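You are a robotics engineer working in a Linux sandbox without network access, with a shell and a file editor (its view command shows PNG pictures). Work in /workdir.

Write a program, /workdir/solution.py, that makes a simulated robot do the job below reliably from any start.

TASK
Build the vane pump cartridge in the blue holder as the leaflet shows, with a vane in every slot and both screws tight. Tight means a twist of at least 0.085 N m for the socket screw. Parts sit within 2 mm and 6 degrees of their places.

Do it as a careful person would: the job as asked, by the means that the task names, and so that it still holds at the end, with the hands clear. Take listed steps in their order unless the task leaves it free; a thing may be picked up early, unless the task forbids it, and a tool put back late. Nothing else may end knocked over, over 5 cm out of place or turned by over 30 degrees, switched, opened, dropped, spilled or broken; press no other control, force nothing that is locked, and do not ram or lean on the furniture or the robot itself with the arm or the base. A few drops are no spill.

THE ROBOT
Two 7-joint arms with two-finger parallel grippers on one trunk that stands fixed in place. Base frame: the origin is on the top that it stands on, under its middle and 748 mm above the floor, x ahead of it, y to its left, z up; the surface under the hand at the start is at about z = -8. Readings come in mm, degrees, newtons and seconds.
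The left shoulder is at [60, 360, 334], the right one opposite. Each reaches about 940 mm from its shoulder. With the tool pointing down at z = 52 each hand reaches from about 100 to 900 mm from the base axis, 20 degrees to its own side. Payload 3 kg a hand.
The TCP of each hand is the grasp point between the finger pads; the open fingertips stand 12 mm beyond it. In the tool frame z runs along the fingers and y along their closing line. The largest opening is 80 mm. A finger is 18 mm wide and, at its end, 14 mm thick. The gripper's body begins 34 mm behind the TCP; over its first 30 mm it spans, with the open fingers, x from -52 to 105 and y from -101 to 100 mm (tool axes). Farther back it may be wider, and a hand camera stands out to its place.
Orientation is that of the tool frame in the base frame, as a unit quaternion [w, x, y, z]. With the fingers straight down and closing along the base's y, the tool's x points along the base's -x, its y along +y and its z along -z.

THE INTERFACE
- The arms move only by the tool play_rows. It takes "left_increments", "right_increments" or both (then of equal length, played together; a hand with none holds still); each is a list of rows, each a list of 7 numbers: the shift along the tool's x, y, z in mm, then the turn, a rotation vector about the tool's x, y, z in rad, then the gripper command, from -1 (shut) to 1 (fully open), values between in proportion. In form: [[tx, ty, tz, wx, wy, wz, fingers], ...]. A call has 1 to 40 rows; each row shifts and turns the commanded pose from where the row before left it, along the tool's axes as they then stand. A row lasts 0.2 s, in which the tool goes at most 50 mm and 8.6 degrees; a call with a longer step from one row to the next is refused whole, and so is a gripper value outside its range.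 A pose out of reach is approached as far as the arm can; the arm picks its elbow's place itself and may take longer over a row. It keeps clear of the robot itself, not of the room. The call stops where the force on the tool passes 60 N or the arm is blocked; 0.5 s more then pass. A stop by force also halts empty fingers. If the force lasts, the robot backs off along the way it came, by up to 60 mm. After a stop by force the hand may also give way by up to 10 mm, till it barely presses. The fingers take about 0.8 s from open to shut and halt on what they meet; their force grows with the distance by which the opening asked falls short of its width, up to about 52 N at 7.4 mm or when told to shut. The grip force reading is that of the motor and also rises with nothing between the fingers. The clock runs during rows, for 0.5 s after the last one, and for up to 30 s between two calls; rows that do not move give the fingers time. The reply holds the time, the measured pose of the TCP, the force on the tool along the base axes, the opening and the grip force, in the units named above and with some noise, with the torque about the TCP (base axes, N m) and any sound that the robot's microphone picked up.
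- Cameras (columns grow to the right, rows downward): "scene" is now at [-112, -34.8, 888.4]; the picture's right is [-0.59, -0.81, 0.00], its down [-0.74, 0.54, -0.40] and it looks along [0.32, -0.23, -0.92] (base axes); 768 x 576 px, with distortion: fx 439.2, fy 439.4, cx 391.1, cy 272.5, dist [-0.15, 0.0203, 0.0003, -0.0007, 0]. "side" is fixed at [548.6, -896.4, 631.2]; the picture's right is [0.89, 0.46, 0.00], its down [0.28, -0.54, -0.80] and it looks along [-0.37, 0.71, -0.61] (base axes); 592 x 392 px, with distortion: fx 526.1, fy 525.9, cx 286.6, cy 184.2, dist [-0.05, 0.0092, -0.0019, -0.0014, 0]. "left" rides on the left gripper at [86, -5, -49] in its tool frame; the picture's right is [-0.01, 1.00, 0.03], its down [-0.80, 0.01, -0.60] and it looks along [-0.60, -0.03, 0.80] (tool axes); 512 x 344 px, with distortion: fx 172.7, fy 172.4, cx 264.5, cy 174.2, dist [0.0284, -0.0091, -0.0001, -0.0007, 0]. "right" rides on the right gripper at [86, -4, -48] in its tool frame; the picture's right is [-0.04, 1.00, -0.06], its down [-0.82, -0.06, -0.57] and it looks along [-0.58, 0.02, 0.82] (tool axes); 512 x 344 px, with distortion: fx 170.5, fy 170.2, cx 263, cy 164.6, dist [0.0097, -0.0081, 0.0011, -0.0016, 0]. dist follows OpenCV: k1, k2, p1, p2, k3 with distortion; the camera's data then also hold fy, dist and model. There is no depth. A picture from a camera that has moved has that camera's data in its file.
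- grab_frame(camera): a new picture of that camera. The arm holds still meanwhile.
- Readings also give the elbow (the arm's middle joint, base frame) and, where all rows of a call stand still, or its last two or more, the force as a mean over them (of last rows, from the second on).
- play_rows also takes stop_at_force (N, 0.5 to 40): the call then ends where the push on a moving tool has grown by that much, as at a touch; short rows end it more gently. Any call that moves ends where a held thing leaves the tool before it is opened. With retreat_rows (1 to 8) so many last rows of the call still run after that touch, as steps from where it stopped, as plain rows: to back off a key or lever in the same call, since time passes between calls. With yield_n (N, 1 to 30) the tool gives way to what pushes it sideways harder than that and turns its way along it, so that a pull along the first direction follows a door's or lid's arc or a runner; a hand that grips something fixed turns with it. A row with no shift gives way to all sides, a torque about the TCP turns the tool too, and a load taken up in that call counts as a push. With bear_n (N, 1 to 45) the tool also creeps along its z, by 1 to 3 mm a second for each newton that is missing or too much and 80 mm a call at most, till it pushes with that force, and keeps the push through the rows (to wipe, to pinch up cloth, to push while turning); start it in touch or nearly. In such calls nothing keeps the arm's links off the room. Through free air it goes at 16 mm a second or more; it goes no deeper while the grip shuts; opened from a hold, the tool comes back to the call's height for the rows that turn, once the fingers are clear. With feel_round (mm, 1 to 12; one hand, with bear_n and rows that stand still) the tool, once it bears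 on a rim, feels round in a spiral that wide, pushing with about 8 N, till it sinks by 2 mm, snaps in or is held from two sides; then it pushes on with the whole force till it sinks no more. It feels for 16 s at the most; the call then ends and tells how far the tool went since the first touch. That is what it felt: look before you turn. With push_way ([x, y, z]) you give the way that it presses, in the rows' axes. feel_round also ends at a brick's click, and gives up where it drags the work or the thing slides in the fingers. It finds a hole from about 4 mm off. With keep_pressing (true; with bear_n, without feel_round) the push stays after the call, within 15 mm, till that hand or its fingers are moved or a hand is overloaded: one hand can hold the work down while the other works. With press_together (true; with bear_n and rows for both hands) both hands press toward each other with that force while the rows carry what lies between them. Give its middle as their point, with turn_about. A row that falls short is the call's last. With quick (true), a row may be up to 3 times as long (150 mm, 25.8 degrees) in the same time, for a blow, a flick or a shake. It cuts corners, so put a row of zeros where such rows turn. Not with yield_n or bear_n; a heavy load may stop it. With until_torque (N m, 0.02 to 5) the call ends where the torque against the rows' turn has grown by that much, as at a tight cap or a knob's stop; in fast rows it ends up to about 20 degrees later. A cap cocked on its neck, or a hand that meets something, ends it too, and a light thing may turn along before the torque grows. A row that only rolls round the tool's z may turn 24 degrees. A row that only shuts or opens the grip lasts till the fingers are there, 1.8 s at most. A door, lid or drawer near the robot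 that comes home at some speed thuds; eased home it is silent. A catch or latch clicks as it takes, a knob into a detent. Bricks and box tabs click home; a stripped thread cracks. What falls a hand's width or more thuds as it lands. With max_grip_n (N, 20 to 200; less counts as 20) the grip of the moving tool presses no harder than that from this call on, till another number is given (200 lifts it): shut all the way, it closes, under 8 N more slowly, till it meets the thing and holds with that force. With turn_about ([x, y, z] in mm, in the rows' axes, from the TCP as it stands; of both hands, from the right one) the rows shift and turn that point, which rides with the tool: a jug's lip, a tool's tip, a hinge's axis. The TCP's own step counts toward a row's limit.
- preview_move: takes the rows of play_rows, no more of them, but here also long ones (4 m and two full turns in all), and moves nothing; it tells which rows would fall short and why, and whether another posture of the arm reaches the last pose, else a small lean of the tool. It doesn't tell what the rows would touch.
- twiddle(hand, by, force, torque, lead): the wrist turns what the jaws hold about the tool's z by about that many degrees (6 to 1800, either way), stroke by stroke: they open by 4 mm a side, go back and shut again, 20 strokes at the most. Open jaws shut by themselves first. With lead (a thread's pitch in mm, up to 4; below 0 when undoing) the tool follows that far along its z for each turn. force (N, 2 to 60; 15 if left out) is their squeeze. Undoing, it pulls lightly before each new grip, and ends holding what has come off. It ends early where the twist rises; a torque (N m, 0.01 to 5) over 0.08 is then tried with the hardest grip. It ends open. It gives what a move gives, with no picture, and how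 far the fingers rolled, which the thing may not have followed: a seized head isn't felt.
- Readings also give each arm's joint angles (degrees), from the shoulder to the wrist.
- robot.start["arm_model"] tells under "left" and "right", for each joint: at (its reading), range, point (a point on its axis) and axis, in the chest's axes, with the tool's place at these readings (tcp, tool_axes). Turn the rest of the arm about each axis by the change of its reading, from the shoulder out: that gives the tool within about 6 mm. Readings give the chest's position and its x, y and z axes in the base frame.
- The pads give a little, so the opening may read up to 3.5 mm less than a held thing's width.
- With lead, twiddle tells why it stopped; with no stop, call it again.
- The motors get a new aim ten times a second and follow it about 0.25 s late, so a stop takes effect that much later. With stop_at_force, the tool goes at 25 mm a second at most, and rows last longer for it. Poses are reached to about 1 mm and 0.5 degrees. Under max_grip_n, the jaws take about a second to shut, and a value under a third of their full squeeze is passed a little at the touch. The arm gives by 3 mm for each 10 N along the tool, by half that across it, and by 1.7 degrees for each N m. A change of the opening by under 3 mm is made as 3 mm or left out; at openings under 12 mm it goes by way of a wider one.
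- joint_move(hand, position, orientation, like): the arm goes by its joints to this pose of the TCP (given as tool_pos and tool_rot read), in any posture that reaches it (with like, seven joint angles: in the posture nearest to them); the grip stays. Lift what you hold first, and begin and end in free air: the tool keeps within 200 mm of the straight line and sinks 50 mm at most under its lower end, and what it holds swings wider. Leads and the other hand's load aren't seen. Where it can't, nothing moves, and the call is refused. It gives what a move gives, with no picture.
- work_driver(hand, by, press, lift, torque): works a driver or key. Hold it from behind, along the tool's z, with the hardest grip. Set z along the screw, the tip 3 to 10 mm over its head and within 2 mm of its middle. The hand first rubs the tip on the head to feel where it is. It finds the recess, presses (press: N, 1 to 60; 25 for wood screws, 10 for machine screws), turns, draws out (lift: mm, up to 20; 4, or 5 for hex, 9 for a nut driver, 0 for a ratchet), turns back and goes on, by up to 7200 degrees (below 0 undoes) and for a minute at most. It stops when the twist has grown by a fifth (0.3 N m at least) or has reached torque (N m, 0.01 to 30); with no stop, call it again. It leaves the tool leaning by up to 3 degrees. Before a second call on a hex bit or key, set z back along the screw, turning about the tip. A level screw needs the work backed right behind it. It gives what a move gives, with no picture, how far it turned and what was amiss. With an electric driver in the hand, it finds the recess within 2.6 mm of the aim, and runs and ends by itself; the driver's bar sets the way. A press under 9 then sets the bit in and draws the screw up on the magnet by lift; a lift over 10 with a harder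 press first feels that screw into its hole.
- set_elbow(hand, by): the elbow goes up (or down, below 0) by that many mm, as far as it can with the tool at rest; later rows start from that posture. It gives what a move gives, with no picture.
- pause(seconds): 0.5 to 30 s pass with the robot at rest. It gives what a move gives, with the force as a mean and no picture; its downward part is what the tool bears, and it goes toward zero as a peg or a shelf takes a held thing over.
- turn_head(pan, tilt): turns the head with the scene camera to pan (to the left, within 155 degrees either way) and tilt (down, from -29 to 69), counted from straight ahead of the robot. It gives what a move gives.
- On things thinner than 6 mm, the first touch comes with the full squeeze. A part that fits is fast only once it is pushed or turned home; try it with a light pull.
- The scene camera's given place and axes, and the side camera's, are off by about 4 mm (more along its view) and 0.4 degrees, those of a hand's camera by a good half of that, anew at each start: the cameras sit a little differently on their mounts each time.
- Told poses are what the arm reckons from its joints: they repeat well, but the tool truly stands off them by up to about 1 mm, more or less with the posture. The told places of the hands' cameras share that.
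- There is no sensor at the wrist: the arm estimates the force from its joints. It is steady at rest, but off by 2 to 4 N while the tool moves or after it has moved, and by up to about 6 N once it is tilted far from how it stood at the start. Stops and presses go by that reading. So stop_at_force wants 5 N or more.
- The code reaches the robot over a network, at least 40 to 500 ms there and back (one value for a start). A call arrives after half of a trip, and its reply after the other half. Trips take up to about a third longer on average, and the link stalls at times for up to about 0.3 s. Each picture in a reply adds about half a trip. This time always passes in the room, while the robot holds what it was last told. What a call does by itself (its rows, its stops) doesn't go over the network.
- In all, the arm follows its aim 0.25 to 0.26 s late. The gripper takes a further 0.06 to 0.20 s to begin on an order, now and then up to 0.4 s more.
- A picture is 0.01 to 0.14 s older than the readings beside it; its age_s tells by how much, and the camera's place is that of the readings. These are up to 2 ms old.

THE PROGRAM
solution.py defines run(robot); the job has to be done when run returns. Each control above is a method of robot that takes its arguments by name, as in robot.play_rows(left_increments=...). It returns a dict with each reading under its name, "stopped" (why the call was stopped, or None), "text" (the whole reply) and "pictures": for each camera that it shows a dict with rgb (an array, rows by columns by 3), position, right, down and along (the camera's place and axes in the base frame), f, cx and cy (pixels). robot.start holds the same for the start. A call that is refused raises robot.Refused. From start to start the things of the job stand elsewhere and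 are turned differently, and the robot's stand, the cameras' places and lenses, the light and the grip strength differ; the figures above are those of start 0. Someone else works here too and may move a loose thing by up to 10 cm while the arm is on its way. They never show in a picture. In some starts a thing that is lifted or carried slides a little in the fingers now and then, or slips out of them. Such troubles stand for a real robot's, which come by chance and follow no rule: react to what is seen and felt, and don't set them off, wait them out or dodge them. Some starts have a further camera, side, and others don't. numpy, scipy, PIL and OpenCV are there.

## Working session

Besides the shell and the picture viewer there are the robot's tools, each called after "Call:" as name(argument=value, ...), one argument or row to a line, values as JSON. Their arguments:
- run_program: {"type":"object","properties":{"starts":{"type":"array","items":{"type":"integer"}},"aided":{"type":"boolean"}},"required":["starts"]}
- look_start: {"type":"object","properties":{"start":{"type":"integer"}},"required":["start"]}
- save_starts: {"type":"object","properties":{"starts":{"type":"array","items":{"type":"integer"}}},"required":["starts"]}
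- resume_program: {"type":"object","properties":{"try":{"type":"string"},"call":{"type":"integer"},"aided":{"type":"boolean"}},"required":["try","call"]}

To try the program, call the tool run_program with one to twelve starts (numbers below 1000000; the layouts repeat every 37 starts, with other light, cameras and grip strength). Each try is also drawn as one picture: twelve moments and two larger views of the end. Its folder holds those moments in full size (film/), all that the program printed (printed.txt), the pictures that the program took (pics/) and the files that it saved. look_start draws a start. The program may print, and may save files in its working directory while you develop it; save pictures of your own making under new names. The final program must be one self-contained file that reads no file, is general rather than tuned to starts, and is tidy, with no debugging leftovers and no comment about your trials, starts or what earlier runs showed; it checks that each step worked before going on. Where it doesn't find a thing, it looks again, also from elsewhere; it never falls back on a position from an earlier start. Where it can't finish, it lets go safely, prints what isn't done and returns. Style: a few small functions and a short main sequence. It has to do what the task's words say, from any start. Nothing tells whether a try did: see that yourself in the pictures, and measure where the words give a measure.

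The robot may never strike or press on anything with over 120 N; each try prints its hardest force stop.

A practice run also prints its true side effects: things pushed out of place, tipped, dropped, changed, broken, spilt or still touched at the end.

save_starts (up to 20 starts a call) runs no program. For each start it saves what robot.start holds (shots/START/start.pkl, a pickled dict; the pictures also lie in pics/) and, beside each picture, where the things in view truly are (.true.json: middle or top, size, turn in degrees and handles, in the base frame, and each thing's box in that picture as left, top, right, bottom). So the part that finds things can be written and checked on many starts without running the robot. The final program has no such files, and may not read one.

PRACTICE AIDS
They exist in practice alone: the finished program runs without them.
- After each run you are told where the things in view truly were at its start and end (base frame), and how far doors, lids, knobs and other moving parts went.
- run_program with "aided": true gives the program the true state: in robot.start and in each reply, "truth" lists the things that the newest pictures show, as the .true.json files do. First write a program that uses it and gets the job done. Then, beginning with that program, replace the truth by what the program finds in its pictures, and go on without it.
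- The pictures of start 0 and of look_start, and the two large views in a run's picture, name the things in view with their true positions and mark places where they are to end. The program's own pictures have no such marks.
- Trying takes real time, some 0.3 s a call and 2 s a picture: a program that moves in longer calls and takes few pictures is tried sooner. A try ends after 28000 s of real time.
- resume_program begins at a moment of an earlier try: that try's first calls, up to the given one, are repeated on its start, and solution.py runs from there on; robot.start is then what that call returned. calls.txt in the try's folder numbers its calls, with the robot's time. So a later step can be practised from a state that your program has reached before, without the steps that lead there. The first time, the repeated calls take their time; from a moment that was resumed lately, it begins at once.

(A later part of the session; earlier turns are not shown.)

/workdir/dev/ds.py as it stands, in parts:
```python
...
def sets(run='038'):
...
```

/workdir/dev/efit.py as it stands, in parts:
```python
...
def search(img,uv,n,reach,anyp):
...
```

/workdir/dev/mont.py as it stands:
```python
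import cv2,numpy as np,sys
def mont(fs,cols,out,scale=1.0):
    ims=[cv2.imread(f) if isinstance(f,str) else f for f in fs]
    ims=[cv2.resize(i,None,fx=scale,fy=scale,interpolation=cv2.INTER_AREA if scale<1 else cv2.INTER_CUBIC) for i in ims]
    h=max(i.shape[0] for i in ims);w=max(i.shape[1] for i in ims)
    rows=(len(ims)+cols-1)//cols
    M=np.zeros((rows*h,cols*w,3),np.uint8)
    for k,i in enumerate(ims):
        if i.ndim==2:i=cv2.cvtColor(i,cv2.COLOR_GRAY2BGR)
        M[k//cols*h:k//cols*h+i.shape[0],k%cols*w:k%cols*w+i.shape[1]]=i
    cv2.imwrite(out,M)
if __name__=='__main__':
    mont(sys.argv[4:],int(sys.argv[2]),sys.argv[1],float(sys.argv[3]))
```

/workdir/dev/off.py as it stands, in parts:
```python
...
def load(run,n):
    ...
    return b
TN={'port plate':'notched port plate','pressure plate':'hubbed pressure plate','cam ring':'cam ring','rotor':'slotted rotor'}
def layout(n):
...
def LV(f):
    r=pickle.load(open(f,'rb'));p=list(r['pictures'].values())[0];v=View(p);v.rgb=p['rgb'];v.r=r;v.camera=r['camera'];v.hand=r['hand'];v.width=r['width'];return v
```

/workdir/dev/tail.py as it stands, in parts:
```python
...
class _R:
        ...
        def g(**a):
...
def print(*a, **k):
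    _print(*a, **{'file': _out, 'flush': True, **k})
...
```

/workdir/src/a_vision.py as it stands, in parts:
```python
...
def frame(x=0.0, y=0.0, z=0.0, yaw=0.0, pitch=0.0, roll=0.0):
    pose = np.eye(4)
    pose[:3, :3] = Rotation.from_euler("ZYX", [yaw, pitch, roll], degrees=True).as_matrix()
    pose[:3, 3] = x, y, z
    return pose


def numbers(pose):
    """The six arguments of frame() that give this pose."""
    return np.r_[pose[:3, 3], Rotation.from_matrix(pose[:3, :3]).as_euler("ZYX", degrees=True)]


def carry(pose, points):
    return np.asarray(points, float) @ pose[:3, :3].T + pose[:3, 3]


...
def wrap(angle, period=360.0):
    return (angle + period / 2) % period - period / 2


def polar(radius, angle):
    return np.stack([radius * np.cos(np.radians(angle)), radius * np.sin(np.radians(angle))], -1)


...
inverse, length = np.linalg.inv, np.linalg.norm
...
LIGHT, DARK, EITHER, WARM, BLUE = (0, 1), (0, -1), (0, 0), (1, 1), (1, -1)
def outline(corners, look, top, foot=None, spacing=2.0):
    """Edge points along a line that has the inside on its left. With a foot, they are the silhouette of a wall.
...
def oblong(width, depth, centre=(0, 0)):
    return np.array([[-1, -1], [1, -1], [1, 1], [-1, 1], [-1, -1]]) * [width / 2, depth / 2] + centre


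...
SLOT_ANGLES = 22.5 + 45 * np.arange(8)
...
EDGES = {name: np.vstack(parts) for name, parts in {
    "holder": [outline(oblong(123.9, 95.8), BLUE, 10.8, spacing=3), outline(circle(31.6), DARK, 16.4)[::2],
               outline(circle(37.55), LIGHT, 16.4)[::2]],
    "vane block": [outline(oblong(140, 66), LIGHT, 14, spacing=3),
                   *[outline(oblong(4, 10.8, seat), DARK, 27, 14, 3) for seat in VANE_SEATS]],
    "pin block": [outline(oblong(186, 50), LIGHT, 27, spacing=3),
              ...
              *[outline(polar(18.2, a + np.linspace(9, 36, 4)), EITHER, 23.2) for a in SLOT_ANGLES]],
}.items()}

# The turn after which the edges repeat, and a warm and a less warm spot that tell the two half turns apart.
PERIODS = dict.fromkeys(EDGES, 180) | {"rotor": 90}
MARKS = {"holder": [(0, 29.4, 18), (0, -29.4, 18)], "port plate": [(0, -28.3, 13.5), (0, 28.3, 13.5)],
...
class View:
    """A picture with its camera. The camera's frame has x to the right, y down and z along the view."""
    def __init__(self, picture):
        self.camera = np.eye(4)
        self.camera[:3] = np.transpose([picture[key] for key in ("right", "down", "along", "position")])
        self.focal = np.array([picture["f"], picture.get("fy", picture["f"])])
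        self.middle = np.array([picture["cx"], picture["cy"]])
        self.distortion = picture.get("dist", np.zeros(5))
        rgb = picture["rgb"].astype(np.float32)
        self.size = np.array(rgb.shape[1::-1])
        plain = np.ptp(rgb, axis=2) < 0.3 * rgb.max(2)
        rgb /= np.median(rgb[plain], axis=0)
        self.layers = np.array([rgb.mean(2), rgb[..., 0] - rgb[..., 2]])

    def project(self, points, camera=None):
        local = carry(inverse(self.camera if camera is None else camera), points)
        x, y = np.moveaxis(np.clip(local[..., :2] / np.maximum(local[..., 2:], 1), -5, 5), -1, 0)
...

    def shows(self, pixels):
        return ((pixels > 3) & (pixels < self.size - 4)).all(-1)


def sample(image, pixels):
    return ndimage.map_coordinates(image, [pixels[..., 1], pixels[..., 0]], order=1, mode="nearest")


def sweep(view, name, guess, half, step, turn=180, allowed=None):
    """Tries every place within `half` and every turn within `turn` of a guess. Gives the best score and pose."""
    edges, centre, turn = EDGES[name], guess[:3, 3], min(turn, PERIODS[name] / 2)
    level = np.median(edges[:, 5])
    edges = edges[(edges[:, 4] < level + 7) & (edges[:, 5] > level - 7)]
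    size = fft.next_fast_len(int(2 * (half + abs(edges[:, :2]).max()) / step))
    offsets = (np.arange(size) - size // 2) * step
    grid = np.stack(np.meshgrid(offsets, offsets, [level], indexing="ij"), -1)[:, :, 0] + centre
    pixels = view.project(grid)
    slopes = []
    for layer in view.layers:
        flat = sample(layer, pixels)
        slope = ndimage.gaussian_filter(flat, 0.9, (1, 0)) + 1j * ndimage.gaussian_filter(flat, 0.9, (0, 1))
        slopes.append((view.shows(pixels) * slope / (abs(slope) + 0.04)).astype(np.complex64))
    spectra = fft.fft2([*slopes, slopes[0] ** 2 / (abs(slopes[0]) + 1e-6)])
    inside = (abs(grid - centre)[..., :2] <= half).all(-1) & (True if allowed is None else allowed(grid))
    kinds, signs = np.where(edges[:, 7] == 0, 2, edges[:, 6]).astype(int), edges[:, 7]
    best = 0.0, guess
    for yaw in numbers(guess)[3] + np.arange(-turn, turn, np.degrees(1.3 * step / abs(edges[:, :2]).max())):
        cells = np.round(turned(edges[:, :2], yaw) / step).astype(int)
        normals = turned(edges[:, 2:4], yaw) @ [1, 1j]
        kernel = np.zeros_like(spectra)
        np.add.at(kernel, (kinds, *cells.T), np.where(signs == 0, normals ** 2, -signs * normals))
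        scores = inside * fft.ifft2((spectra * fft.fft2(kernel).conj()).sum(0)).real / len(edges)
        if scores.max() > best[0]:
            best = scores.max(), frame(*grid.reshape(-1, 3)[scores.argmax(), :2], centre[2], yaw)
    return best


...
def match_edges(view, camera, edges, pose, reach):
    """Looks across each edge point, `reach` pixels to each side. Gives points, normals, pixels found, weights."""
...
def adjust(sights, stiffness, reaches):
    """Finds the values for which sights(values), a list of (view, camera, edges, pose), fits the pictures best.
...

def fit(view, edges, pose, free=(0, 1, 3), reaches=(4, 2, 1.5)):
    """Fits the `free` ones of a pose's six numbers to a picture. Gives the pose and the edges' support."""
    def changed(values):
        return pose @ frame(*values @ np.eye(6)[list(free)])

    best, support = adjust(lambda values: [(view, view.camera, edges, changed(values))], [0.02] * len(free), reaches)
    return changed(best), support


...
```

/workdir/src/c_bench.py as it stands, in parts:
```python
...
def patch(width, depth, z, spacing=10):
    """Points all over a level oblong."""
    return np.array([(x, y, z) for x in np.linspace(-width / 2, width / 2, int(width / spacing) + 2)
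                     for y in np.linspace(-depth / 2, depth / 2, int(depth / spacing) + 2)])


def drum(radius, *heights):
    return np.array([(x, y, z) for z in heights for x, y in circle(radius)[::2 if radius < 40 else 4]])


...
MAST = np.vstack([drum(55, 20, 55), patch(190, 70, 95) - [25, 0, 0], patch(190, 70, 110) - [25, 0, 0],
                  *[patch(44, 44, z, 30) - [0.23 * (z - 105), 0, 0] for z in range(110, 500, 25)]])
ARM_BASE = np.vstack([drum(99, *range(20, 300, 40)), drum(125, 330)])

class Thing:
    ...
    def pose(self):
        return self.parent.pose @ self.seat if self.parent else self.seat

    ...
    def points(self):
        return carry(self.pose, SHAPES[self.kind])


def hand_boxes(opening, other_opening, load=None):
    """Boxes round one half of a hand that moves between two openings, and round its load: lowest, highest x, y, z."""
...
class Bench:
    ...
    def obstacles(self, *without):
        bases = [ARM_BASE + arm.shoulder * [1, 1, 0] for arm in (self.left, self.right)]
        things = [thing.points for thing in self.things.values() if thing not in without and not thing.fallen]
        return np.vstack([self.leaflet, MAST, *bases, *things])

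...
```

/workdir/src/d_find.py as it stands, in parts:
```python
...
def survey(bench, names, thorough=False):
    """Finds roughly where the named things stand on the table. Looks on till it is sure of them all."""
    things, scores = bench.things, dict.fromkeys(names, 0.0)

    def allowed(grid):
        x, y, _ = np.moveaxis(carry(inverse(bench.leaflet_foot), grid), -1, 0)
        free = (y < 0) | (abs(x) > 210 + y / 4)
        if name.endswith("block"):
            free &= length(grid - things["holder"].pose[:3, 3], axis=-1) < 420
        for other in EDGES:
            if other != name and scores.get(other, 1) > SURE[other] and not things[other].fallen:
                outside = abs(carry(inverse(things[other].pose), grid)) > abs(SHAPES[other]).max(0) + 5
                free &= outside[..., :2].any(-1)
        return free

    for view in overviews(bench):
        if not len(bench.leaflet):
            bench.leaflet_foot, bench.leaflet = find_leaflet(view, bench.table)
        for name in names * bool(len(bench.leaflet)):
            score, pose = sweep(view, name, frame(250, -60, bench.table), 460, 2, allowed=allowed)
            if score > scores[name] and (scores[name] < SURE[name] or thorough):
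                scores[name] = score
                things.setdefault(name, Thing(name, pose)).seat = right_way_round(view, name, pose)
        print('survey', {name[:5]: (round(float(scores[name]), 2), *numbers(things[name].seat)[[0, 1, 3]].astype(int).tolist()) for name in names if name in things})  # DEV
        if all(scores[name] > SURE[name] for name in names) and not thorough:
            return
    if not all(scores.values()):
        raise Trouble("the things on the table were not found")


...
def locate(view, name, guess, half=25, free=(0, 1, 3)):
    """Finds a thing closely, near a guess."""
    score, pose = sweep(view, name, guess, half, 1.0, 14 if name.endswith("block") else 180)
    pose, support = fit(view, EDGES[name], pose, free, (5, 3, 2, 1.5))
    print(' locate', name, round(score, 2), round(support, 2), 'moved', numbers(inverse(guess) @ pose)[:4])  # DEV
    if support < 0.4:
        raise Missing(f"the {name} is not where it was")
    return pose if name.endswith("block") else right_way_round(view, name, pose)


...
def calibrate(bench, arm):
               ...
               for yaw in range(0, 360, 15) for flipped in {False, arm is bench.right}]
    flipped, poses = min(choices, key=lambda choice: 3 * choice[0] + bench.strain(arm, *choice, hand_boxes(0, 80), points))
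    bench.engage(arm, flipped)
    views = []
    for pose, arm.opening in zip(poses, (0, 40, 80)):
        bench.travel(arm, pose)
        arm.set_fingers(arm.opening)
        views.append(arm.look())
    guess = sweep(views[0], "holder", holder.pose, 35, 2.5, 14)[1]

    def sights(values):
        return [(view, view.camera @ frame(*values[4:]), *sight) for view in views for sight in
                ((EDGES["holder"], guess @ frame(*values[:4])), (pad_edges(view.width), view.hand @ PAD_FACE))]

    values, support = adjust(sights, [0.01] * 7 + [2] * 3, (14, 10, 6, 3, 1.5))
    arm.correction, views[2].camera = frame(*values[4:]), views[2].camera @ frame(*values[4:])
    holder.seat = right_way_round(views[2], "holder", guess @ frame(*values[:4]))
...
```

View /workdir/out/m.png

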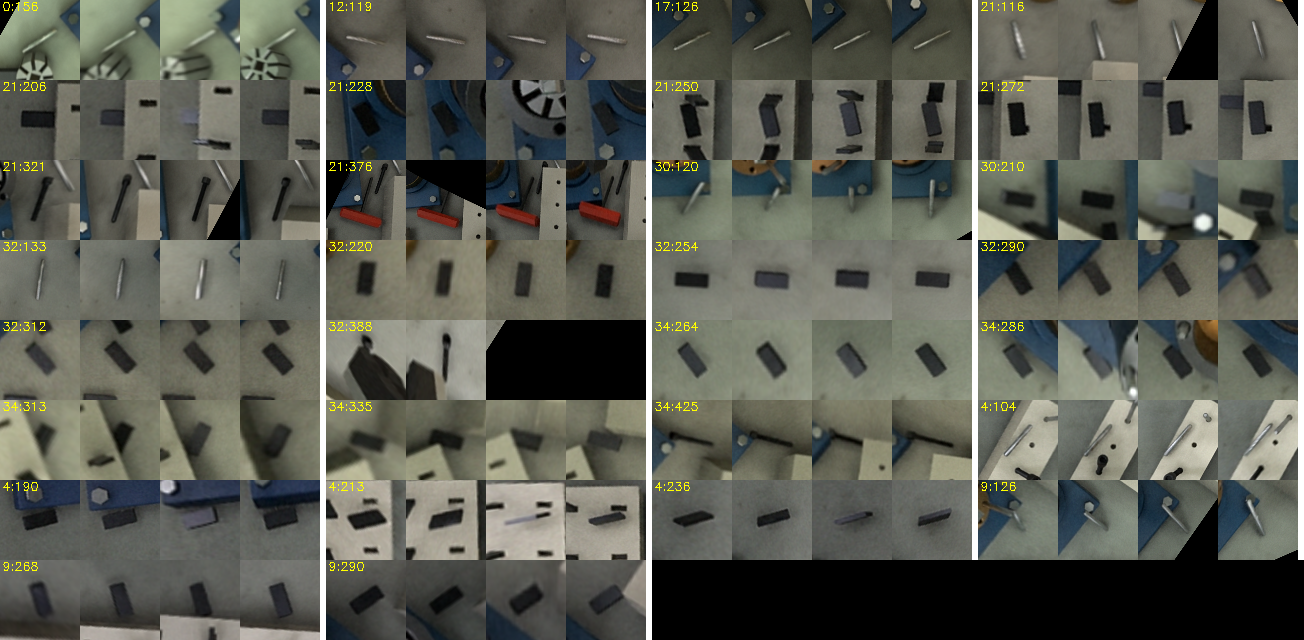

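```bash
cd /workdir && cp -r src src_ctx4 && python3 - <<'E'
import re
p='src/a_vision.py';s=open(p).read()
old=s[s.index('def sweep('):s.index('    inside = (abs(grid - centre)')]
new='''def slope_fields(view, grid):
    """A picture's slopes on a level grid, for each layer and for edges of either sign, and where it shows the grid."""
    pixels, slopes = view.project(grid), []
    for layer in view.layers:
        flat = sample(layer, pixels)
        slope = ndimage.gaussian_filter(flat, 0.9, (1, 0)) + 1j * ndimage.gaussian_filter(flat, 0.9, (0, 1))
        slopes.append(slope / (abs(slope) + 0.04))
    return view.shows(pixels) * np.array([*slopes, slopes[0] ** 2 / (abs(slopes[0]) + 1e-6), np.ones_like(flat)])


def sweep(views, name, guess, half, step, turn=180, allowed=None):
    """Tries every place within `half` and every turn within `turn` of a guess. Gives the best score and pose."""
    edges, centre, turn = EDGES[name], guess[:3, 3], min(turn, PERIODS[name] / 2)
    level = np.median(edges[:, 5])
    edges = edges[(edges[:, 4] < level + 7) & (edges[:, 5] > level - 7)]
    size = fft.next_fast_len(int(2 * (half + abs(edges[:, :2]).max()) / step))
    offsets = (np.arange(size) - size // 2) * step
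    grid = np.stack(np.meshgrid(offsets, offsets, [level], indexing="ij"), -1)[:, :, 0] + centre
    fields = sum(slope_fields(view, grid) for view in views).astype(np.complex64)
    spectra = fft.fft2(fields[:3] / np.maximum(fields[3].real, 0.7 * len(views)))
'''
s=s.replace(old,new)
s=s.replace('''}.items()}

# The turn after''','''    "flat vane": [outline(oblong(23.5, 10), DARK, 3, 0.1)],
    "vane on edge": [outline(oblong(23.5, 3), DARK, 10, 0.1, 1)],
    "lying dowel": [outline(oblong(44, 3.6), LIGHT, 3.5, 2.5, 1.5)],
    "lying screw": [outline([(19, 3), (-25.5, 3), (-25.5, -3), (19, -3)], DARK, 5, 3),
                    outline([(19.5, -3), *oblong(6, 10, (22.5, 0))[:4], (19.5, 3)], DARK, 6.5, 3.5, 0.7)],
    "lying key": [outline([(25, 2.7), (-42, 2.7), (-42, -2.7), (25, -2.7)], DARK, 6, 4),
                  outline(oblong(17, 72, (33.5, 0)), WARM, 12, 5)],
}.items()}

# The turn after''')
s=s.replace('| {"rotor": 90}','| {"rotor": 90, "lying screw": 360, "lying key": 360}')
open(p,'w').write(s)
p='src/d_find.py';s=open(p).read()
s=s.replace('sweep(view,','sweep([view],').replace('sweep(views[0],','sweep(views[:1],')
open(p,'w').write(s)
E
cd dev; cat > f1.py <<'E'
from ds import *
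F={'vane':['flat vane','vane on edge'],'dowel':['lying dowel'],'screw':['lying screw'],'key':['lying key']}
for i,(run,n,kind,vs,T) in enumerate(sets()):
    if kind not in F or i%2!=int(sys.argv[1]): continue
    b=load(run,n);t0=time.time()
    c=np.array(re.search(rf'FALLEN {kind} {n} \[(.*?)\]',open(f'/workdir/runs/{run}/out.txt').read())[1].split(),float)
    C=np.array([t['centre'] for t in T]+[[9e3,0,0]]);pts=b.obstacles();res={}
    from scipy.spatial import KDTree
    for true in (1,0):
        R=[]
        for level in (0,7,14,27):
            tree=KDTree(pts[pts[:,2]>b.table+level-3][:,:2])
            def al(g): return ((length(g[...,None,:2]-C[:,:2],axis=-1).min(-1)<(20 if true else 35))==true)&((level==0)|(tree.query(g[...,:2],distance_upper_bound=22)[0]<20))
            for f in F[kind]:
                s,p=sweep(vs,f,frame(*c[:2],b.table+level),180,1.25,allowed=al);R.append((s,f,level,p))
        s,f,level,p=max(R,key=lambda r:r[0]);res[true]=f"{s:.2f} {f[:4]} L{level} {p[:2,3].round()}"+(f" err {length(C[:,:2]-p[:2,3],axis=1).min():.1f}" if true else '') if s else '-'
    print(run[9:],n,kind,len(T),res[1],'| false',res[0],f'{time.time()-t0:.0f}s',flush=True)
E
export OMP_NUM_THREADS=1; python3 f1.py 0 > /tmp/a & python3 f1.py 1 > /tmp/b; wait; sort -k3,3 -k1,2n /tmp/a /tmp/b
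```

```text
0 156 dowel 1 0.63 lyin L0 [ 176. -230.] err 2.0 | false 0.30 lyin L27 [ 385. -261.] 2s
4 104 dowel 1 0.45 lyin L27 [ 351. -148.] err 3.8 | false 0.65 lyin L14 [489. -78.] 1s
4 81 dowel 0 - | false 0.52 lyin L7 [482. -40.] 2s
9 126 dowel 1 0.30 lyin L7 [ 387. -208.] err 9.1 | false 0.40 lyin L27 [ 408. -162.] 2s
12 119 dowel 1 0.69 lyin L0 [ 401. -127.] err 0.4 | false 0.41 lyin L7 [478.  32.] 2s
17 126 dowel 1 0.80 lyin L0 [ 294. -101.] err 1.1 | false 0.43 lyin L14 [ 199. -200.] 2s
21 116 dowel 1 0.65 lyin L0 [399. -14.] err 0.2 | false 0.35 lyin L14 [ 273. -161.] 2s
30 120 dowel 1 0.26 lyin L14 [ 255. -135.] err 9.0 | false 0.41 lyin L14 [ 145. -130.] 2s
32 133 dowel 1 0.61 lyin L0 [ 173. -200.] err 0.8 | false 0.31 lyin L7 [117. -82.] 2s
34 177 dowel 0 - | false 0.46 lyin L14 [ 414. -297.] 1s
9 394 key 0 - | false 0.27 lyin L0 [ 462. -286.] 4s
21 376 key 1 0.49 lyin L0 [343. -88.] err 1.3 | false 0.43 lyin L0 [ 321. -151.] 5s
32 415 key 0 - | false 0.51 lyin L0 [ 343. -111.] 4s
34 447 key 0 - | false 0.53 lyin L0 [369. -66.] 5s
9 343 screw 0 - | false 0.49 lyin L0 [581. -72.] 3s
9 366 screw 0 - | false 0.50 lyin L0 [609. -86.] 3s
21 321 screw 1 0.70 lyin L0 [370. -50.] err 1.1 | false 0.45 lyin L7 [ 221. -175.] 3s
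21 352 screw 1 0.73 lyin L0 [369. -50.] err 1.0 | false 0.47 lyin L7 [ 278. -178.] 3s
32 363 screw 0 - | false 0.50 lyin L14 [ 323. -414.] 3s
32 388 screw 1 0.38 lyin L0 [ 374. -354.] err 1.3 | false 0.46 lyin L0 [ 178. -201.] 3s
34 402 screw 0 - | false 0.37 lyin L27 [ 531. -258.] 3s
34 425 screw 1 0.59 lyin L0 [ 421. -198.] err 1.0 | false 0.41 lyin L14 [ 387. -354.] 3s
4 190 vane 1 0.45 flat L0 [200. -72.] err 1.3 | false 0.55 flat L14 [ 184. -232.] 2s
4 213 vane 2 0.69 flat L14 [ 178. -167.] err 1.8 | false 0.50 flat L27 [ 356. -188.] 2s
4 236 vane 3 0.72 flat L14 [ 178. -167.] err 1.2 | false 0.55 flat L14 [ 184. -233.] 2s
9 246 vane 0 - | false 0.50 flat L7 [ 345. -263.] 2s
9 268 vane 1 0.65 flat L0 [ 412. -268.] err 0.4 | false 0.56 flat L14 [ 494. -307.] 2s
9 290 vane 2 0.71 flat L0 [ 370. -144.] err 0.6 | false 0.64 flat L14 [ 459. -306.] 2s
21 206 vane 1 0.41 flat L7 [ 194. -163.] err 5.8 | false 0.51 flat L0 [ 156. -270.] 2s
21 228 vane 2 0.56 flat L0 [ 195. -165.] err 3.5 | false 0.63 flat L14 [ 258. -231.] 2s
21 250 vane 3 0.71 flat L14 [ 256. -204.] err 1.1 | false 0.54 flat L7 [ 162. -270.] 2s
21 272 vane 4 0.78 flat L14 [ 219. -181.] err 1.0 | false 0.52 flat L14 [ 222. -267.] 2s
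30 188 vane 0 - | false 0.61 vane L27 [ 316. -286.] 2s
30 210 vane 1 0.46 flat L0 [ 164. -117.] err 1.5 | false 0.55 flat L0 [ 147. -263.] 2s
32 220 vane 1 0.76 flat L0 [363. -76.] err 1.8 | false 0.50 flat L0 [ 153. -272.] 2s
32 254 vane 2 0.76 flat L0 [ 351. -269.] err 1.3 | false 0.55 flat L14 [ 301. -384.] 2s
32 290 vane 3 0.75 flat L0 [364. -77.] err 1.6 | false 0.45 flat L27 [ 478. -257.] 2s
32 312 vane 4 0.76 flat L0 [ 366. -236.] err 1.8 | false 0.50 vane L27 [ 487. -295.] 2s
34 264 vane 1 0.74 flat L0 [ 244. -264.] err 1.1 | false 0.53 flat L27 [ 401. -399.] 2s
34 286 vane 2 0.74 flat L0 [ 244. -264.] err 0.6 | false 0.59 flat L14 [ 398. -384.] 2s
34 313 vane 3 0.64 flat L0 [ 245. -266.] err 1.1 | false 0.46 flat L14 [ 399. -384.] 2s
34 335 vane 4 0.70 flat L0 [ 244. -265.] err 0.6 | false 0.50 vane L7 [ 443. -358.] 2s
```

```bash
cd /workdir && python3 - <<'E'
p='src/a_vision.py';s=open(p).read()
s=s.replace('''        self.size = np.array(rgb.shape[1::-1])
''','')
s=s.replace('''rgb[..., 0] - rgb[..., 2]])

''','''rgb[..., 0] - rgb[..., 2]])
        self.blank_out([])

''')
s=s.replace('''    def shows(self, pixels):
        return ((pixels > 3) & (pixels < self.size - 4)).all(-1)
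''','''    def blank_out(self, bodies):
        """From now on, ignores the picture's border and all that these convex bodies of points cover."""
        self.mask = np.pad(np.ones(np.subtract(self.layers[0].shape, 8), np.float32), 4)
        for body in filter(len, bodies):
            hull = cv2.convexHull(self.project(body).round().astype(np.int32))
            cv2.fillConvexPoly(self.mask, hull, 0)
            cv2.polylines(self.mask, [hull], True, 0, 4)

    def shows(self, pixels):
        return sample(self.mask, pixels) > 0.5
''')
s=s.replace('''def fit(view, edges, pose, free=(0, 1, 3), reaches=(4, 2, 1.5)):
    """Fits the `free` ones of a pose's six numbers to a picture.''','''def fit(views, edges, pose, free=(0, 1, 3), reaches=(4, 2, 1.5)):
    """Fits the `free` ones of a pose's six numbers to the pictures.''')
s=s.replace('''    best, support = adjust(lambda values: [(view, view.camera, edges, changed(values))], [0.02] * len(free), reaches)
''','''    best, support = adjust(lambda values: [(view, view.camera, edges, changed(values)) for view in views],
                           [0.02] * len(free), reaches)
''')
open(p,'w').write(s)
for p in ('src/d_find.py','src/e_job.py'):
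    s=open(p).read();s=s.replace('fit(view,','fit([view],');open(p,'w').write(s)
p='src/c_bench.py';s=open(p).read()
s=s.replace("ARM_BASE = np.vstack([drum(99,","ARM_BASE = np.vstack([patch(250, 205, 0, 30) - [22, 0, 0], drum(99,")
open(p,'w').write(s)
E
cd dev; cat > f1.py <<'E'
from ds import *
from mont import mont
F={'vane':['flat vane','vane on edge'],'dowel':['lying dowel'],'screw':['lying screw'],'key':['lying key']}
def blank(b,vs,level):
    tops=[t.points[t.points[:,2]>level+6] for t in b.things.values() if not t.fallen]
    bodies=[np.vstack([p,p*[1,1,0]+[0,0,level]]) for p in tops]+[b.leaflet[b.leaflet[:,2]<b.table+120],MAST[MAST[:,2]<100]]+[ARM_BASE[ARM_BASE[:,2]<110]+a.shoulder*[1,1,0] for a in (b.left,b.right)]
    for v in vs:
        fing=np.array([c for box in hand_boxes(v.width,v.width)[:2,0] for c in product(*box.reshape(2,3).T)])
        v.blank_out(bodies+[carry(v.hand,fing*[1,s,1]) for s in (1,-1)])
if __name__=='__main__':
  for i,(run,n,kind,vs,T) in enumerate(sets()):
    if kind not in F or i%2!=int(sys.argv[1]): continue
    b=load(run,n);t0=time.time()
    c=np.array(re.search(rf'FALLEN {kind} {n} \[(.*?)\]',open(f'/workdir/runs/{run}/out.txt').read())[1].split(),float)
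    C=np.array([t['centre'] for t in T]+[[9e3,0,0]]);pts=b.obstacles();res=[]
    from scipy.spatial import KDTree
    for j in range(len(C)):
        R=[]
        for level in (0,13,27):
            blank(b,vs,b.table+level)
            if (run[9:],n,level)==('21',228,13): mont([(v.rgb[...,::-1]*(.4+.6*v.mask[...,None])).astype('u1') for v in vs],2,'/workdir/out/m.png',.7)
            tree=KDTree(pts[pts[:,2]>b.table+level-3][:,:2])
            def al(g):
                d=length(g[...,None,:2]-C[:,:2],axis=-1)
                return (d[...,j]<15 if j<len(T) else d.min(-1)>30)&((level==0)|(tree.query(g[...,:2],distance_upper_bound=22)[0]<20))
            for f in F[kind]:
                s,p=sweep(vs,f,frame(*c[:2],b.table+level),180,1.25,allowed=al)
                if s>.15:
                    p,u=fit(vs,EDGES[f],p,range(5),(6,4,2,1.5));R.append((s,f,level,p,u))
        if not R: res.append('-');continue
        s,f,level,p,u=max(R,key=lambda r:r[0]+r[4]);res.append(f"{s:.2f}/{u:.2f} {f[:1]} z{p[2,3]-b.table:.0f} p{numbers(p)[4]:.0f} "+(f"e{length(C[j,:2]-p[:2,3]):.0f}" if j<len(T) else str(p[:2,3].round())))
    print(run[9:],n,kind,' ; '.join(res[:-1]),'| F',res[-1],flush=True)
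E
export OMP_NUM_THREADS=1; python3 f1.py 0 > /tmp/a & python3 f1.py 1 > /tmp/b; wait; sort -k3,3 -k1,2n /tmp/a /tmp/b
```

```text
0 156 dowel 0.56/0.63 l z2 p1 e1 | F 0.30/0.45 l z25 p0 [ 386. -261.]
4 104 dowel 0.45/0.23 l z27 p7 e4 | F 0.33/0.63 l z10 p0 [ 195. -165.]
4 81 dowel  | F 0.43/0.27 l z3 p0 [483. -41.]
9 126 dowel 0.31/0.46 l z11 p24 e3 | F 0.34/0.61 l z14 p3 [ 390. -284.]
12 119 dowel 0.69/0.62 l z1 p0 e0 | F 0.40/0.60 l z11 p-0 [ 405. -267.]
17 126 dowel 0.80/0.83 l z1 p-0 e1 | F 0.48/0.54 l z12 p-0 [ 197. -201.]
21 116 dowel 0.64/0.46 l z0 p1 e1 | F 0.46/0.55 l z12 p1 [ 272. -162.]
30 120 dowel 0.24/0.42 l z10 p-27 e2 | F 0.45/0.52 l z12 p0 [ 145. -130.]
32 133 dowel 0.61/0.57 l z0 p1 e0 | F 0.19/0.44 l z10 p6 [342. -57.]
34 177 dowel  | F 0.44/0.54 l z15 p-1 [ 415. -298.]
9 394 key  | F 0.18/0.22 l z5 p-5 [ 352. -252.]
21 376 key 0.45/0.67 l z1 p-2 e1 | F 0.37/0.20 l z-1 p-4 [ 321. -151.]
32 415 key  | F 0.52/0.70 l z2 p-2 [ 344. -108.]
34 447 key  | F 0.59/0.72 l z3 p-1 [372. -65.]
9 343 screw  | F 0.34/0.53 l z4 p8 [ 424. -279.]
9 366 screw  | F 0.35/0.52 l z2 p3 [ 422. -278.]
21 321 screw 0.70/0.80 l z-0 p-3 e1 | F 0.35/0.58 l z9 p-6 [ 222. -194.]
21 352 screw 0.73/0.72 l z0 p-3 e1 | F 0.31/0.41 l z26 p8 [ 264. -200.]
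32 363 screw  | F 0.33/0.41 l z-0 p7 [ 337. -271.]
32 388 screw 0.31/0.67 l z10 p28 e3 | F 0.46/0.51 l z-3 p1 [ 173. -200.]
34 402 screw  | F 0.33/0.55 l z20 p13 [ 397. -338.]
34 425 screw 0.55/0.48 l z1 p3 e1 | F 0.30/0.63 l z0 p6 [ 433. -330.]
4 190 vane 0.46/0.70 f z0 p2 e0 | F 0.33/0.57 v z-2 p1 [53.  9.]
4 213 vane 0.58/0.70 f z0 p0 e0 ; 0.53/0.90 v z14 p0 e1 | F 0.46/0.59 f z29 p-9 [ 358. -142.]
4 236 vane 0.59/0.59 f z4 p-1 e2 ; 0.57/0.66 f z0 p1 e1 ; 0.60/0.91 v z15 p-0 e1 | F 0.53/0.37 f z1 p2 [ 45. -28.]
9 246 vane  | F 0.51/0.46 f z14 p-16 [ 391. -207.]
9 268 vane 0.62/0.74 f z1 p1 e1 | F 0.53/0.51 f z16 p6 [ 457. -342.]
9 290 vane 0.71/0.83 f z1 p3 e0 ; 0.68/0.80 f z1 p2 e1 | F 0.56/0.55 f z25 p-5 [ 449. -297.]
21 206 vane 0.41/0.68 f z1 p-6 e2 | F 0.37/0.54 v z2 p-4 [54. -3.]
21 228 vane 0.53/0.87 f z2 p-6 e2 ; 0.53/0.60 f z12 p-1 e1 | F 0.47/0.57 f z23 p4 [ 256. -221.]
21 250 vane 0.41/0.67 f z1 p-2 e2 ; 0.35/0.45 f z14 p-6 e4 ; 0.69/0.87 f z15 p2 e1 | F 0.34/0.51 f z26 p-13 [ 225. -252.]
21 272 vane 0.55/0.85 f z1 p-5 e1 ; 0.79/0.85 f z14 p1 e1 ; 0.40/0.32 f z14 p-11 e3 ; 0.72/0.80 f z14 p-1 e1 | F 0.30/0.46 v z19 p4 [ 80. -27.]
30 188 vane  | F 0.43/0.47 f z26 p-12 [ 132. -168.]
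30 210 vane 0.51/0.63 f z0 p-1 e1 | F 0.24/0.52 v z0 p-6 [ 31. -42.]
32 220 vane 0.76/0.85 f z2 p2 e1 | F 0.44/0.55 f z24 p-8 [313. -38.]
32 254 vane 0.76/0.86 f z0 p1 e0 ; 0.74/0.86 f z-0 p1 e1 | F 0.35/0.50 f z2 p-4 [ 176. -187.]
32 290 vane 0.71/0.82 f z2 p-0 e1 ; 0.62/0.73 f z2 p0 e1 ; 0.75/0.84 f z1 p2 e1 | F 0.41/0.55 f z24 p-13 [313. -42.]
32 312 vane 0.76/0.83 f z2 p1 e2 ; 0.71/0.82 f z2 p0 e2 ; 0.62/0.81 f z3 p6 e1 ; 0.75/0.85 f z3 p1 e1 | F 0.43/0.60 f z24 p-12 [315. -37.]
34 264 vane 0.20/0.79 f z1 p4 e1 | F 0.41/0.74 f z21 p3 [ 394. -378.]
34 286 vane 0.20/0.85 f z1 p5 e1 ; 0.60/0.78 f z1 p1 e1 | F 0.40/0.80 f z21 p-0 [ 428. -366.]
34 313 vane 0.15/0.74 f z5 p2 e2 ; 0.50/0.62 f z3 p-3 e1 ; 0.44/0.71 f z2 p-2 e1 | F 0.39/0.46 f z29 p11 [ 389. -368.]
34 335 vane 0.17/0.34 f z10 p-38 e17 ; 0.44/0.57 f z2 p0 e1 ; 0.44/0.67 f z2 p4 e1 ; 0.45/0.70 f z2 p2 e1 | F 0.42/0.47 f z28 p14 [ 403. -404.]
```

View /workdir/out/m.png

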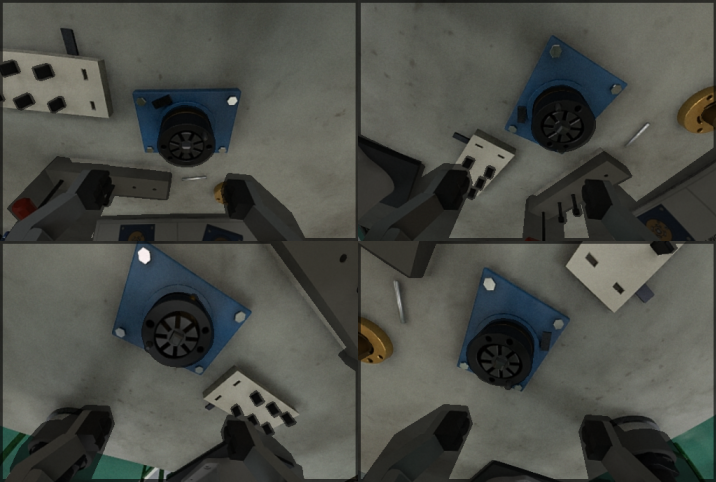

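```bash
cd /workdir/dev; python3 - <<'E'
s=open('f1.py').read()
s=s.replace("if __name__","""def evidence(views, form, pose):
    strength = np.sort([match_edges(view, view.camera, EDGES[form], pose, 1)[3] for view in views],0)[-2:].mean(0)
    return np.sort(strength)[:len(strength)//2].mean()
def fresh(b,vs,c):
    for v in vs: v.blank_out([])
    for t in b.things.values():
        if not t.parent and not t.fallen and length(t.pose[:2,3]-c[:2])<280:
            s,p=sweep(vs,t.kind,t.pose,25,1.5,14 if t.kind[-5:] in('block','older') else 180)
            p,u=fit(vs,EDGES[t.kind],p)
            if u>.35: t.seat=p
if __name__""")
s=s.replace("    C=np","    fresh(b,vs,c)\n    C=np")
s=s.replace("R.append((s,f,level,p,u))","R.append((s,f,level,p,evidence(vs,f,p)))").replace("r[0]+r[4]","r[4]").replace("{s:.2f}/{u:.2f}","{s*100:.0f}/{u*100:.0f}")
open('f1.py','w').write(s)
E
export OMP_NUM_THREADS=1; python3 f1.py 0 > /tmp/a & python3 f1.py 1 > /tmp/b; wait; sort -k3,3 -k1,2n /tmp/a /tmp/b | sed -E 's/\. / /;s/\.\]//;s/\[ ?//'
```

```text
0 156 dowel 29/76 l z2 p1 e1 | F 20/30 l z11 p-6 201 -222
4 104 dowel 45/46 l z27 p7 e4 | F 31/27 l z9 p1 194 -242
4 81 dowel  | F 29/42 l z3 p-0 489 -66
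9 126 dowel 31/63 l z11 p24 e3 | F 34/21 l z14 p0 417 -286
12 119 dowel 69/88 l z1 p0 e0 | F 40/30 l z11 p-0 405 -267
17 126 dowel 80/88 l z1 p-0 e1 | F 49/34 l z12 p0 197 -201
21 116 dowel 65/69 l z0 p1 e1 | F 24/22 l z24 p7 125 -61
30 120 dowel 24/61 l z10 p-27 e2 | F 45/27 l z12 p0 145 -130
32 133 dowel 61/81 l z0 p1 e0 | F 19/18 l z10 p6 342 -57
34 177 dowel  | F 46/32 l z15 p-1 415 -298
9 394 key  | F 17/16 l z25 p-1 518 -174
21 376 key 45/55 l z1 p-2 e1 | F 21/17 l z7 p-2 316 -102
32 415 key  | F 51/73 l z2 p-2 344 -108
34 447 key  | F 59/75 l z3 p-1 372 -65
9 343 screw  | F 35/25 l z27 p-8 522 -187
9 366 screw  | F 40/39 l z27 p-6 495 -193
21 321 screw 70/82 l z-0 p-3 e1 | F 35/20 l z9 p-5 222 -194
21 352 screw 73/86 l z0 p-3 e1 | F 37/33 l z10 p0 278 -165
32 363 screw  | F 35/28 l z23 p-4 303 -382
32 388 screw 31/13 l z10 p28 e3 | F 46/33 l z-3 p1 173 -200
34 402 screw  | F 33/34 l z20 p13 397 -338
34 425 screw 21/73 l z1 p-2 e1 | F 36/28 l z31 p-4 435 -340
4 190 vane 46/61 f z0 p2 e0 | F 54/56 f z1 p-0 53 -6
4 213 vane 59/63 f z0 p0 e0 ; 53/93 v z14 p0 e1 | F 36/35 f z4 p5 29 -48
4 236 vane 31/87 v z1 p-0 e2 ; 57/56 f z0 p1 e1 ; 60/93 v z15 p-0 e1 | F 53/53 f z1 p2 45 -28
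9 246 vane  | F 34/53 f z27 p-7 390 -334
9 268 vane 62/70 f z1 p1 e1 | F 44/45 f z24 p-0 485 -300
9 290 vane 71/84 f z1 p3 e0 ; 69/79 f z1 p2 e1 | F 28/35 v z2 p5 397 -222
21 206 vane 42/45 f z1 p-6 e2 | F 37/79 v z2 p-4 54 -3
21 228 vane 16/68 v z1 p0 e6 ; 53/45 f z12 p-1 e1 | F 47/59 f z23 p4 256 -221
21 250 vane 42/48 f z1 p-2 e2 ; 35/41 f z14 p-6 e4 ; 69/64 f z15 p2 e1 | F 34/56 f z26 p-13 225 -252
21 272 vane 55/48 f z1 p-5 e1 ; 79/85 f z14 p1 e1 ; 23/32 v z13 p10 e15 ; 73/69 f z14 p-1 e1 | F 30/52 v z19 p4 80 -27
30 188 vane  | F 35/57 v z-3 p25 44 22
30 210 vane 51/80 f z0 p-1 e1 | F 24/75 v z0 p-6 31 -42
32 220 vane 76/85 f z2 p2 e1 | F 44/57 f z24 p-8 313 -38
32 254 vane 76/87 f z0 p1 e0 ; 74/87 f z-0 p1 e1 | F 28/63 v z7 p2 282 -378
32 290 vane 71/84 f z2 p-0 e1 ; 61/53 f z2 p0 e1 ; 75/86 f z1 p2 e1 | F 41/49 f z24 p-13 313 -42
32 312 vane 76/84 f z2 p1 e2 ; 71/84 f z2 p0 e2 ; 59/47 f z3 p6 e1 ; 75/86 f z3 p1 e1 | F 43/42 f z24 p-12 315 -37
34 264 vane 20/15 f z1 p4 e1 | F 39/69 v z3 p-8 252 -327
34 286 vane 20/18 f z1 p5 e1 ; 19/73 f z1 p2 e1 | F 39/62 v z4 p-10 254 -331
34 313 vane 23/15 f z18 p15 e8 ; 23/67 f z3 p-2 e1 ; 24/51 v z12 p-9 e8 | F 30/57 v z3 p-13 244 -365
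34 335 vane 17/35 f z10 p-38 e17 ; 18/51 v z12 p-4 e12 ; 51/38 f z2 p4 e1 ; 21/42 v z12 p1 e13 | F 46/52 f z13 p1 356 -293
```

```bash
cd /workdir/dev; cat > f2.py <<'E'
from off import *
from mont import mont
ims=[]
for run in ('037_start13','037_start18','037_start2','038_start21','038_start32','038_start9','038_start34'):
    L=[]
    for f in sorted(glob.glob(f'/workdir/runs/{run}/v*.pkl')):
        r=pickle.load(open(f,'rb'));th=r['things']
        if 'vane 1' not in th or length((th['cam ring']-th['holder'])[:2,3])>5 or length((th['pressure plate']-th['holder'])[:2,3])<60: continue
        T=[t for t in r.get('truth') or [] if t['name']=='vane' and length(t['centre'][:2]-th['holder'][:2,3])<20 and t['centre'][2]-th['holder'][2,3]<42]
        off=length(r['camera'][:2,3]-th['holder'][:2,3])
        if 0<len(T)<8 and off<75: L.append((f,len(T),off))
    print(run,len(L))
    for f,k,off in L[len(L)//3::4][:2]:
        v=LV(f);g=carry(v.r['things']['rotor'],np.stack(np.meshgrid(np.linspace(-27,27,200),np.linspace(27,-27,200),[23.2]),-1)[:,:,0])
        p=v.project(g).astype(np.float32);im=cv2.remap(v.rgb[...,::-1],p[...,0],p[...,1],cv2.INTER_CUBIC);im=(255*(im/255)**.6).astype('u1')
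        cv2.putText(im,f'{run[9:]} n{k} off{off:.0f}',(2,12),0,.45,(0,255,255),1);ims.append(im)
mont(ims,4,'/workdir/out/m.png')
E
python3 f2.py
```

```text
037_start13 14
037_start18 18
037_start2 14
038_start21 0
038_start32 0
038_start9 5
038_start34 0
```

View /workdir/out/m.png

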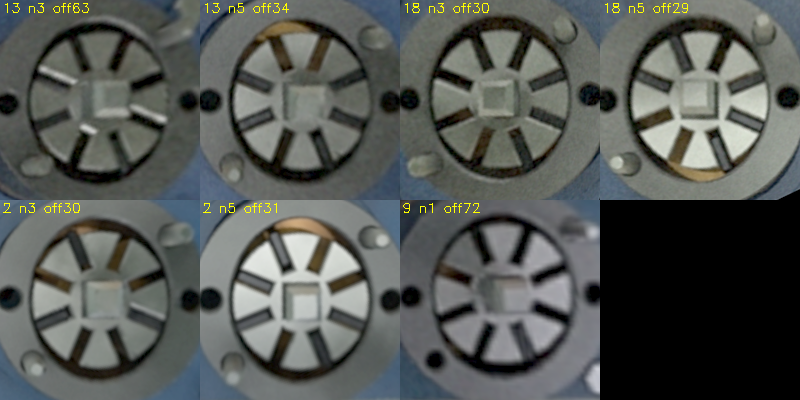

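```bash
cd /workdir/dev
cat > f3.py <<'E'
from off import *
R=[]
for n in range(37):
    b=layout(n)
    if b.leaflet_foot is None: continue
    f=b.leaflet_foot
    R.append([n,numbers(f)[3],-carry(inverse(f),[0,0,0])[1],-carry(inverse(f),[320,0,0])[1],-carry(inverse(f),[320,300,0])[1],-carry(inverse(f),[220,150,0])[1]])
R=np.array(R);print(R[np.argsort(R[:,4])][[0,1,2,3,5,8,15,25,-1]].round());print(R.min(0),R.max(0))
E
python3 f3.py; cat kin.py
```

```text
[[  34.  -26.  230.   89. -180.   -1.]
 [  32.  -41.  294.   85. -142.   36.]
 [   3.  -32.  289.  120. -135.   46.]
 [   0.  -50.  308.   64. -130.   43.]
 [   5.  -43.  332.  112. -106.   72.]
 [   7.  -43.  344.  125.  -94.   84.]
 [   2.  -84.  435.  116.   86.  201.]
 [   8.  -90.  491.  171.  173.  272.]
 [  31. -100.  506.  191.  242.  315.]]
[   0.  -102.1  230.2   63.2 -180.1   -1.4] [ 36.  -26.1 561.1 241.2 242.2 338. ]
from lib0 import *
from scipy.optimize import least_squares
def rot(a,t):
    K=np.array([[0,-a[2],a[1]],[a[2],0,-a[0]],[-a[1],a[0],0]]);return np.eye(3)+np.sin(t)*K+(1-np.cos(t))*K@K
def fk(m,q):
    R=np.eye(3);t=np.array([0,0,334.]);pts=[]
    for a,p,d in zip(m['axis'],np.array(m['point']),np.radians(np.array(q)-m['at'])):
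        pts.append(R@p+t);M=rot(a,d);t=t+R@(p-M@p);R=R@M
    return R@m['tcp']+t,R@np.array(m['tool_axes']).T,np.array(pts)
if __name__=='__main__':
    m=pickle.load(open('../shots/0/start.pkl','rb'))['arm_model']['right'];lo,hi=np.array(m['range']).T
    for r in (160,200,250,300,400):
      for z in (20,90,150):
        q=np.array([0,10,0,160,0,15,0.]);print(r,z,end=': ')
        for phi in (180,150,120,90,60,30,0):
            if phi==180:q=np.array([0,10,0,160,180,-15,0.])
            W=np.array([60+r-88*np.cos(np.radians(phi)),-360+88*np.sin(np.radians(phi)),z+207])
            def res(q):
                p,R,pts=fk(m,q);return np.r_[p-[60+r,-360,z],200*(R-DOWN).ravel(),(pts[4]-W)*.3]
            s=least_squares(res,q,max_nfev=60)
            if s.cost<1:
                q=s.x;mg=np.minimum(q-lo,hi-q)[:6];e=fk(m,q)[2][3]
                print(f'{phi}:[{mg.min():.0f}j{mg.argmin()+1} q5={q[4]:.0f} q7={q[6]:.0f} ez{e[2]:.0f}]',end=' ')
        print()
```

```bash
cd /workdir; cat dev/lg.sh; for s in 22 0 33; do dev/lg.sh 038_start$s 1 3 j; done; python3 - <<'E'
import pickle
print([(n,a[0],[round(x) for x in j[:3]]) for n in range(37) for a in ('left','right') for j in [pickle.load(open(f'shots/{n}/start.pkl','rb'))[a+'_joint angles']] if abs(j[2])>25])
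E
cd dev; cat > f4.py <<'E'
from off import *
for run in ('037_start13','037_start18','037_start2','038_start9'):
    E=[];Fi=[]
    for f in sorted(glob.glob(f'/workdir/runs/{run}/v*.pkl')):
        r=pickle.load(open(f,'rb'));th=r['things']
        if 'vane 1' not in th or length((th['cam ring']-th['holder'])[:2,3])>5 or length((th['pressure plate']-th['holder'])[:2,3])<60: continue
        T=[t['centre'] for t in r.get('truth') or [] if t['name']=='vane' and t['centre'][2]-th['holder'][2,3]<42]
        for a in SLOT_ANGLES:
            P=th['rotor']@frame(*polar(14.2,a),0,a);h=numbers(inverse(P)@r['hand'])
            if abs(h[1])<3 and abs(wrap(h[3],180))<5 and abs(h[0])<50:
                v=LV(f);px=v.project(carry(P,[(x,y,23) for x in range(-4,4) for y in (-1,0,1)]))
                w=(sample(v.layers[1],px).mean())/(sample(v.layers[0],px).mean()+.1)
                (Fi if any(length(c[:2]-P[:2,3])<5 for c in T) else E).append(f'{w*100:.0f}'+('' if abs(h[0])>40 else f'({abs(h[0]):.0f})'))
    print(run,'empty',*E,'| filled',*Fi)
E
python3 f4.py
```

```text
#!/bin/bash
# lg.sh RUNDIR from to : short call log
awk -v a=$2 -v b=$3 '$1>=a && $1<=b' /workdir/runs/$1*/log.txt | sed -E "s/play_rows //;s/_increments//;s/'//g;s/stopped: stopped in row [0-9]+ \([a-z]+ hand\): //;s/the force on the tool changed by as much.*/FORCE/;s/stop_at_force/saf/;s/; the commanded.*//;s/ +/ /g;s/\{every row.*/ok/" | { [ "$4" = j ] && cat || sed -E 's/\[([-0-9.]+, ){6}[-0-9.]+\] //'; } | cut -c1-${5:-210}
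1 3.8 {right: 15} [330.2, -329.6, 619.2] [-0.1, -2.3, -0.5] 79.9 [-76.4, -62.2, 28.1, 109.6, 30.6, 125.3, -43.5] {} 
2 8.0 {left: 17} [330.2, 330.5, 619.2] [1.1, -0.7, -1.8] 79.9 [38.5, -45.4, -15.2, 112.9, -11.4, 111.1, 23.5] {} 
3 9.3 turn_head {pan: 0, tilt: 69} [330.1, -329.5, 619.6] [0.5, -2.6, -0.4] 79.9 [-76.3, -62.1, 28.0, 109.5, 30.6, 125.3, -43.4] {} 
1 2.2 {right: 8} [328.9, -329.3, 620.5] [3.0, 1.1, -2.3] 80.0 [7.1, -42.5, -0.2, 113.2, -0.3, 109.2, 6.9] {} 
2 6.4 {left: 17} [330.1, 330.9, 618.9] [-0.6, 0.0, 0.1] 80.0 [39.8, -45.7, -15.7, 112.9, -11.9, 111.2, 24.2] {} 
3 7.8 turn_head {pan: 0, tilt: 69} [329.3, -329.6, 620.0] [3.0, 1.1, -2.0] 80.0 [7.1, -42.4, -0.3, 113.2, -0.2, 109.2, 6.8] {} 
1 2.4 {right: 8} [329.6, -329.8, 620.3] [0.3, 0.3, -1.0] 79.9 [-6.2, -42.8, 6.1, 113.1, 4.4, 109.5, -0.3] {} 
2 6.4 {left: 16} [329.5, 330.4, 619.5] [0.7, 0.5, -1.0] 79.9 [37.3, -45.2, -14.6, 113.0, -10.9, 110.9, 22.9] {} 
3 7.8 turn_head {pan: 0, tilt: 69} [329.8, -330.2, 620.0] [0.4, 0.3, -1.6] 79.9 [-6.2, -42.8, 6.1, 113.1, 4.4, 109.5, -0.3] {} 
[(19, 'l', [62, 0, -39]), (27, 'l', [-8, 16, 59]), (28, 'r', [5, -56, -26])]
037_start13 empty 32 3(18) 9(18) 40 3(17) 5 3(18) 8 8 37 38 50 | filled -7 -7 -4 1 -5 -9(17) -9 -9(17) -12 -9(18) -7 -8(17)
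037_start18 empty 1(18) 32 3(18) 2(18) 3 3(17) 15 6(19) 4(18) 0 23 1 38 18 | filled -5 -8 -5 -12 -8 -4 -11 -10(18) -8(18) -4
037_start2 empty -6(18) 5 -5(19) 57 -6(18) -8(17) 3 47 36 2 38 | filled -13 -12 -12 -16(18) -10 -16(18) -12 -15 -14
038_start9 empty 10 | filled -10
```

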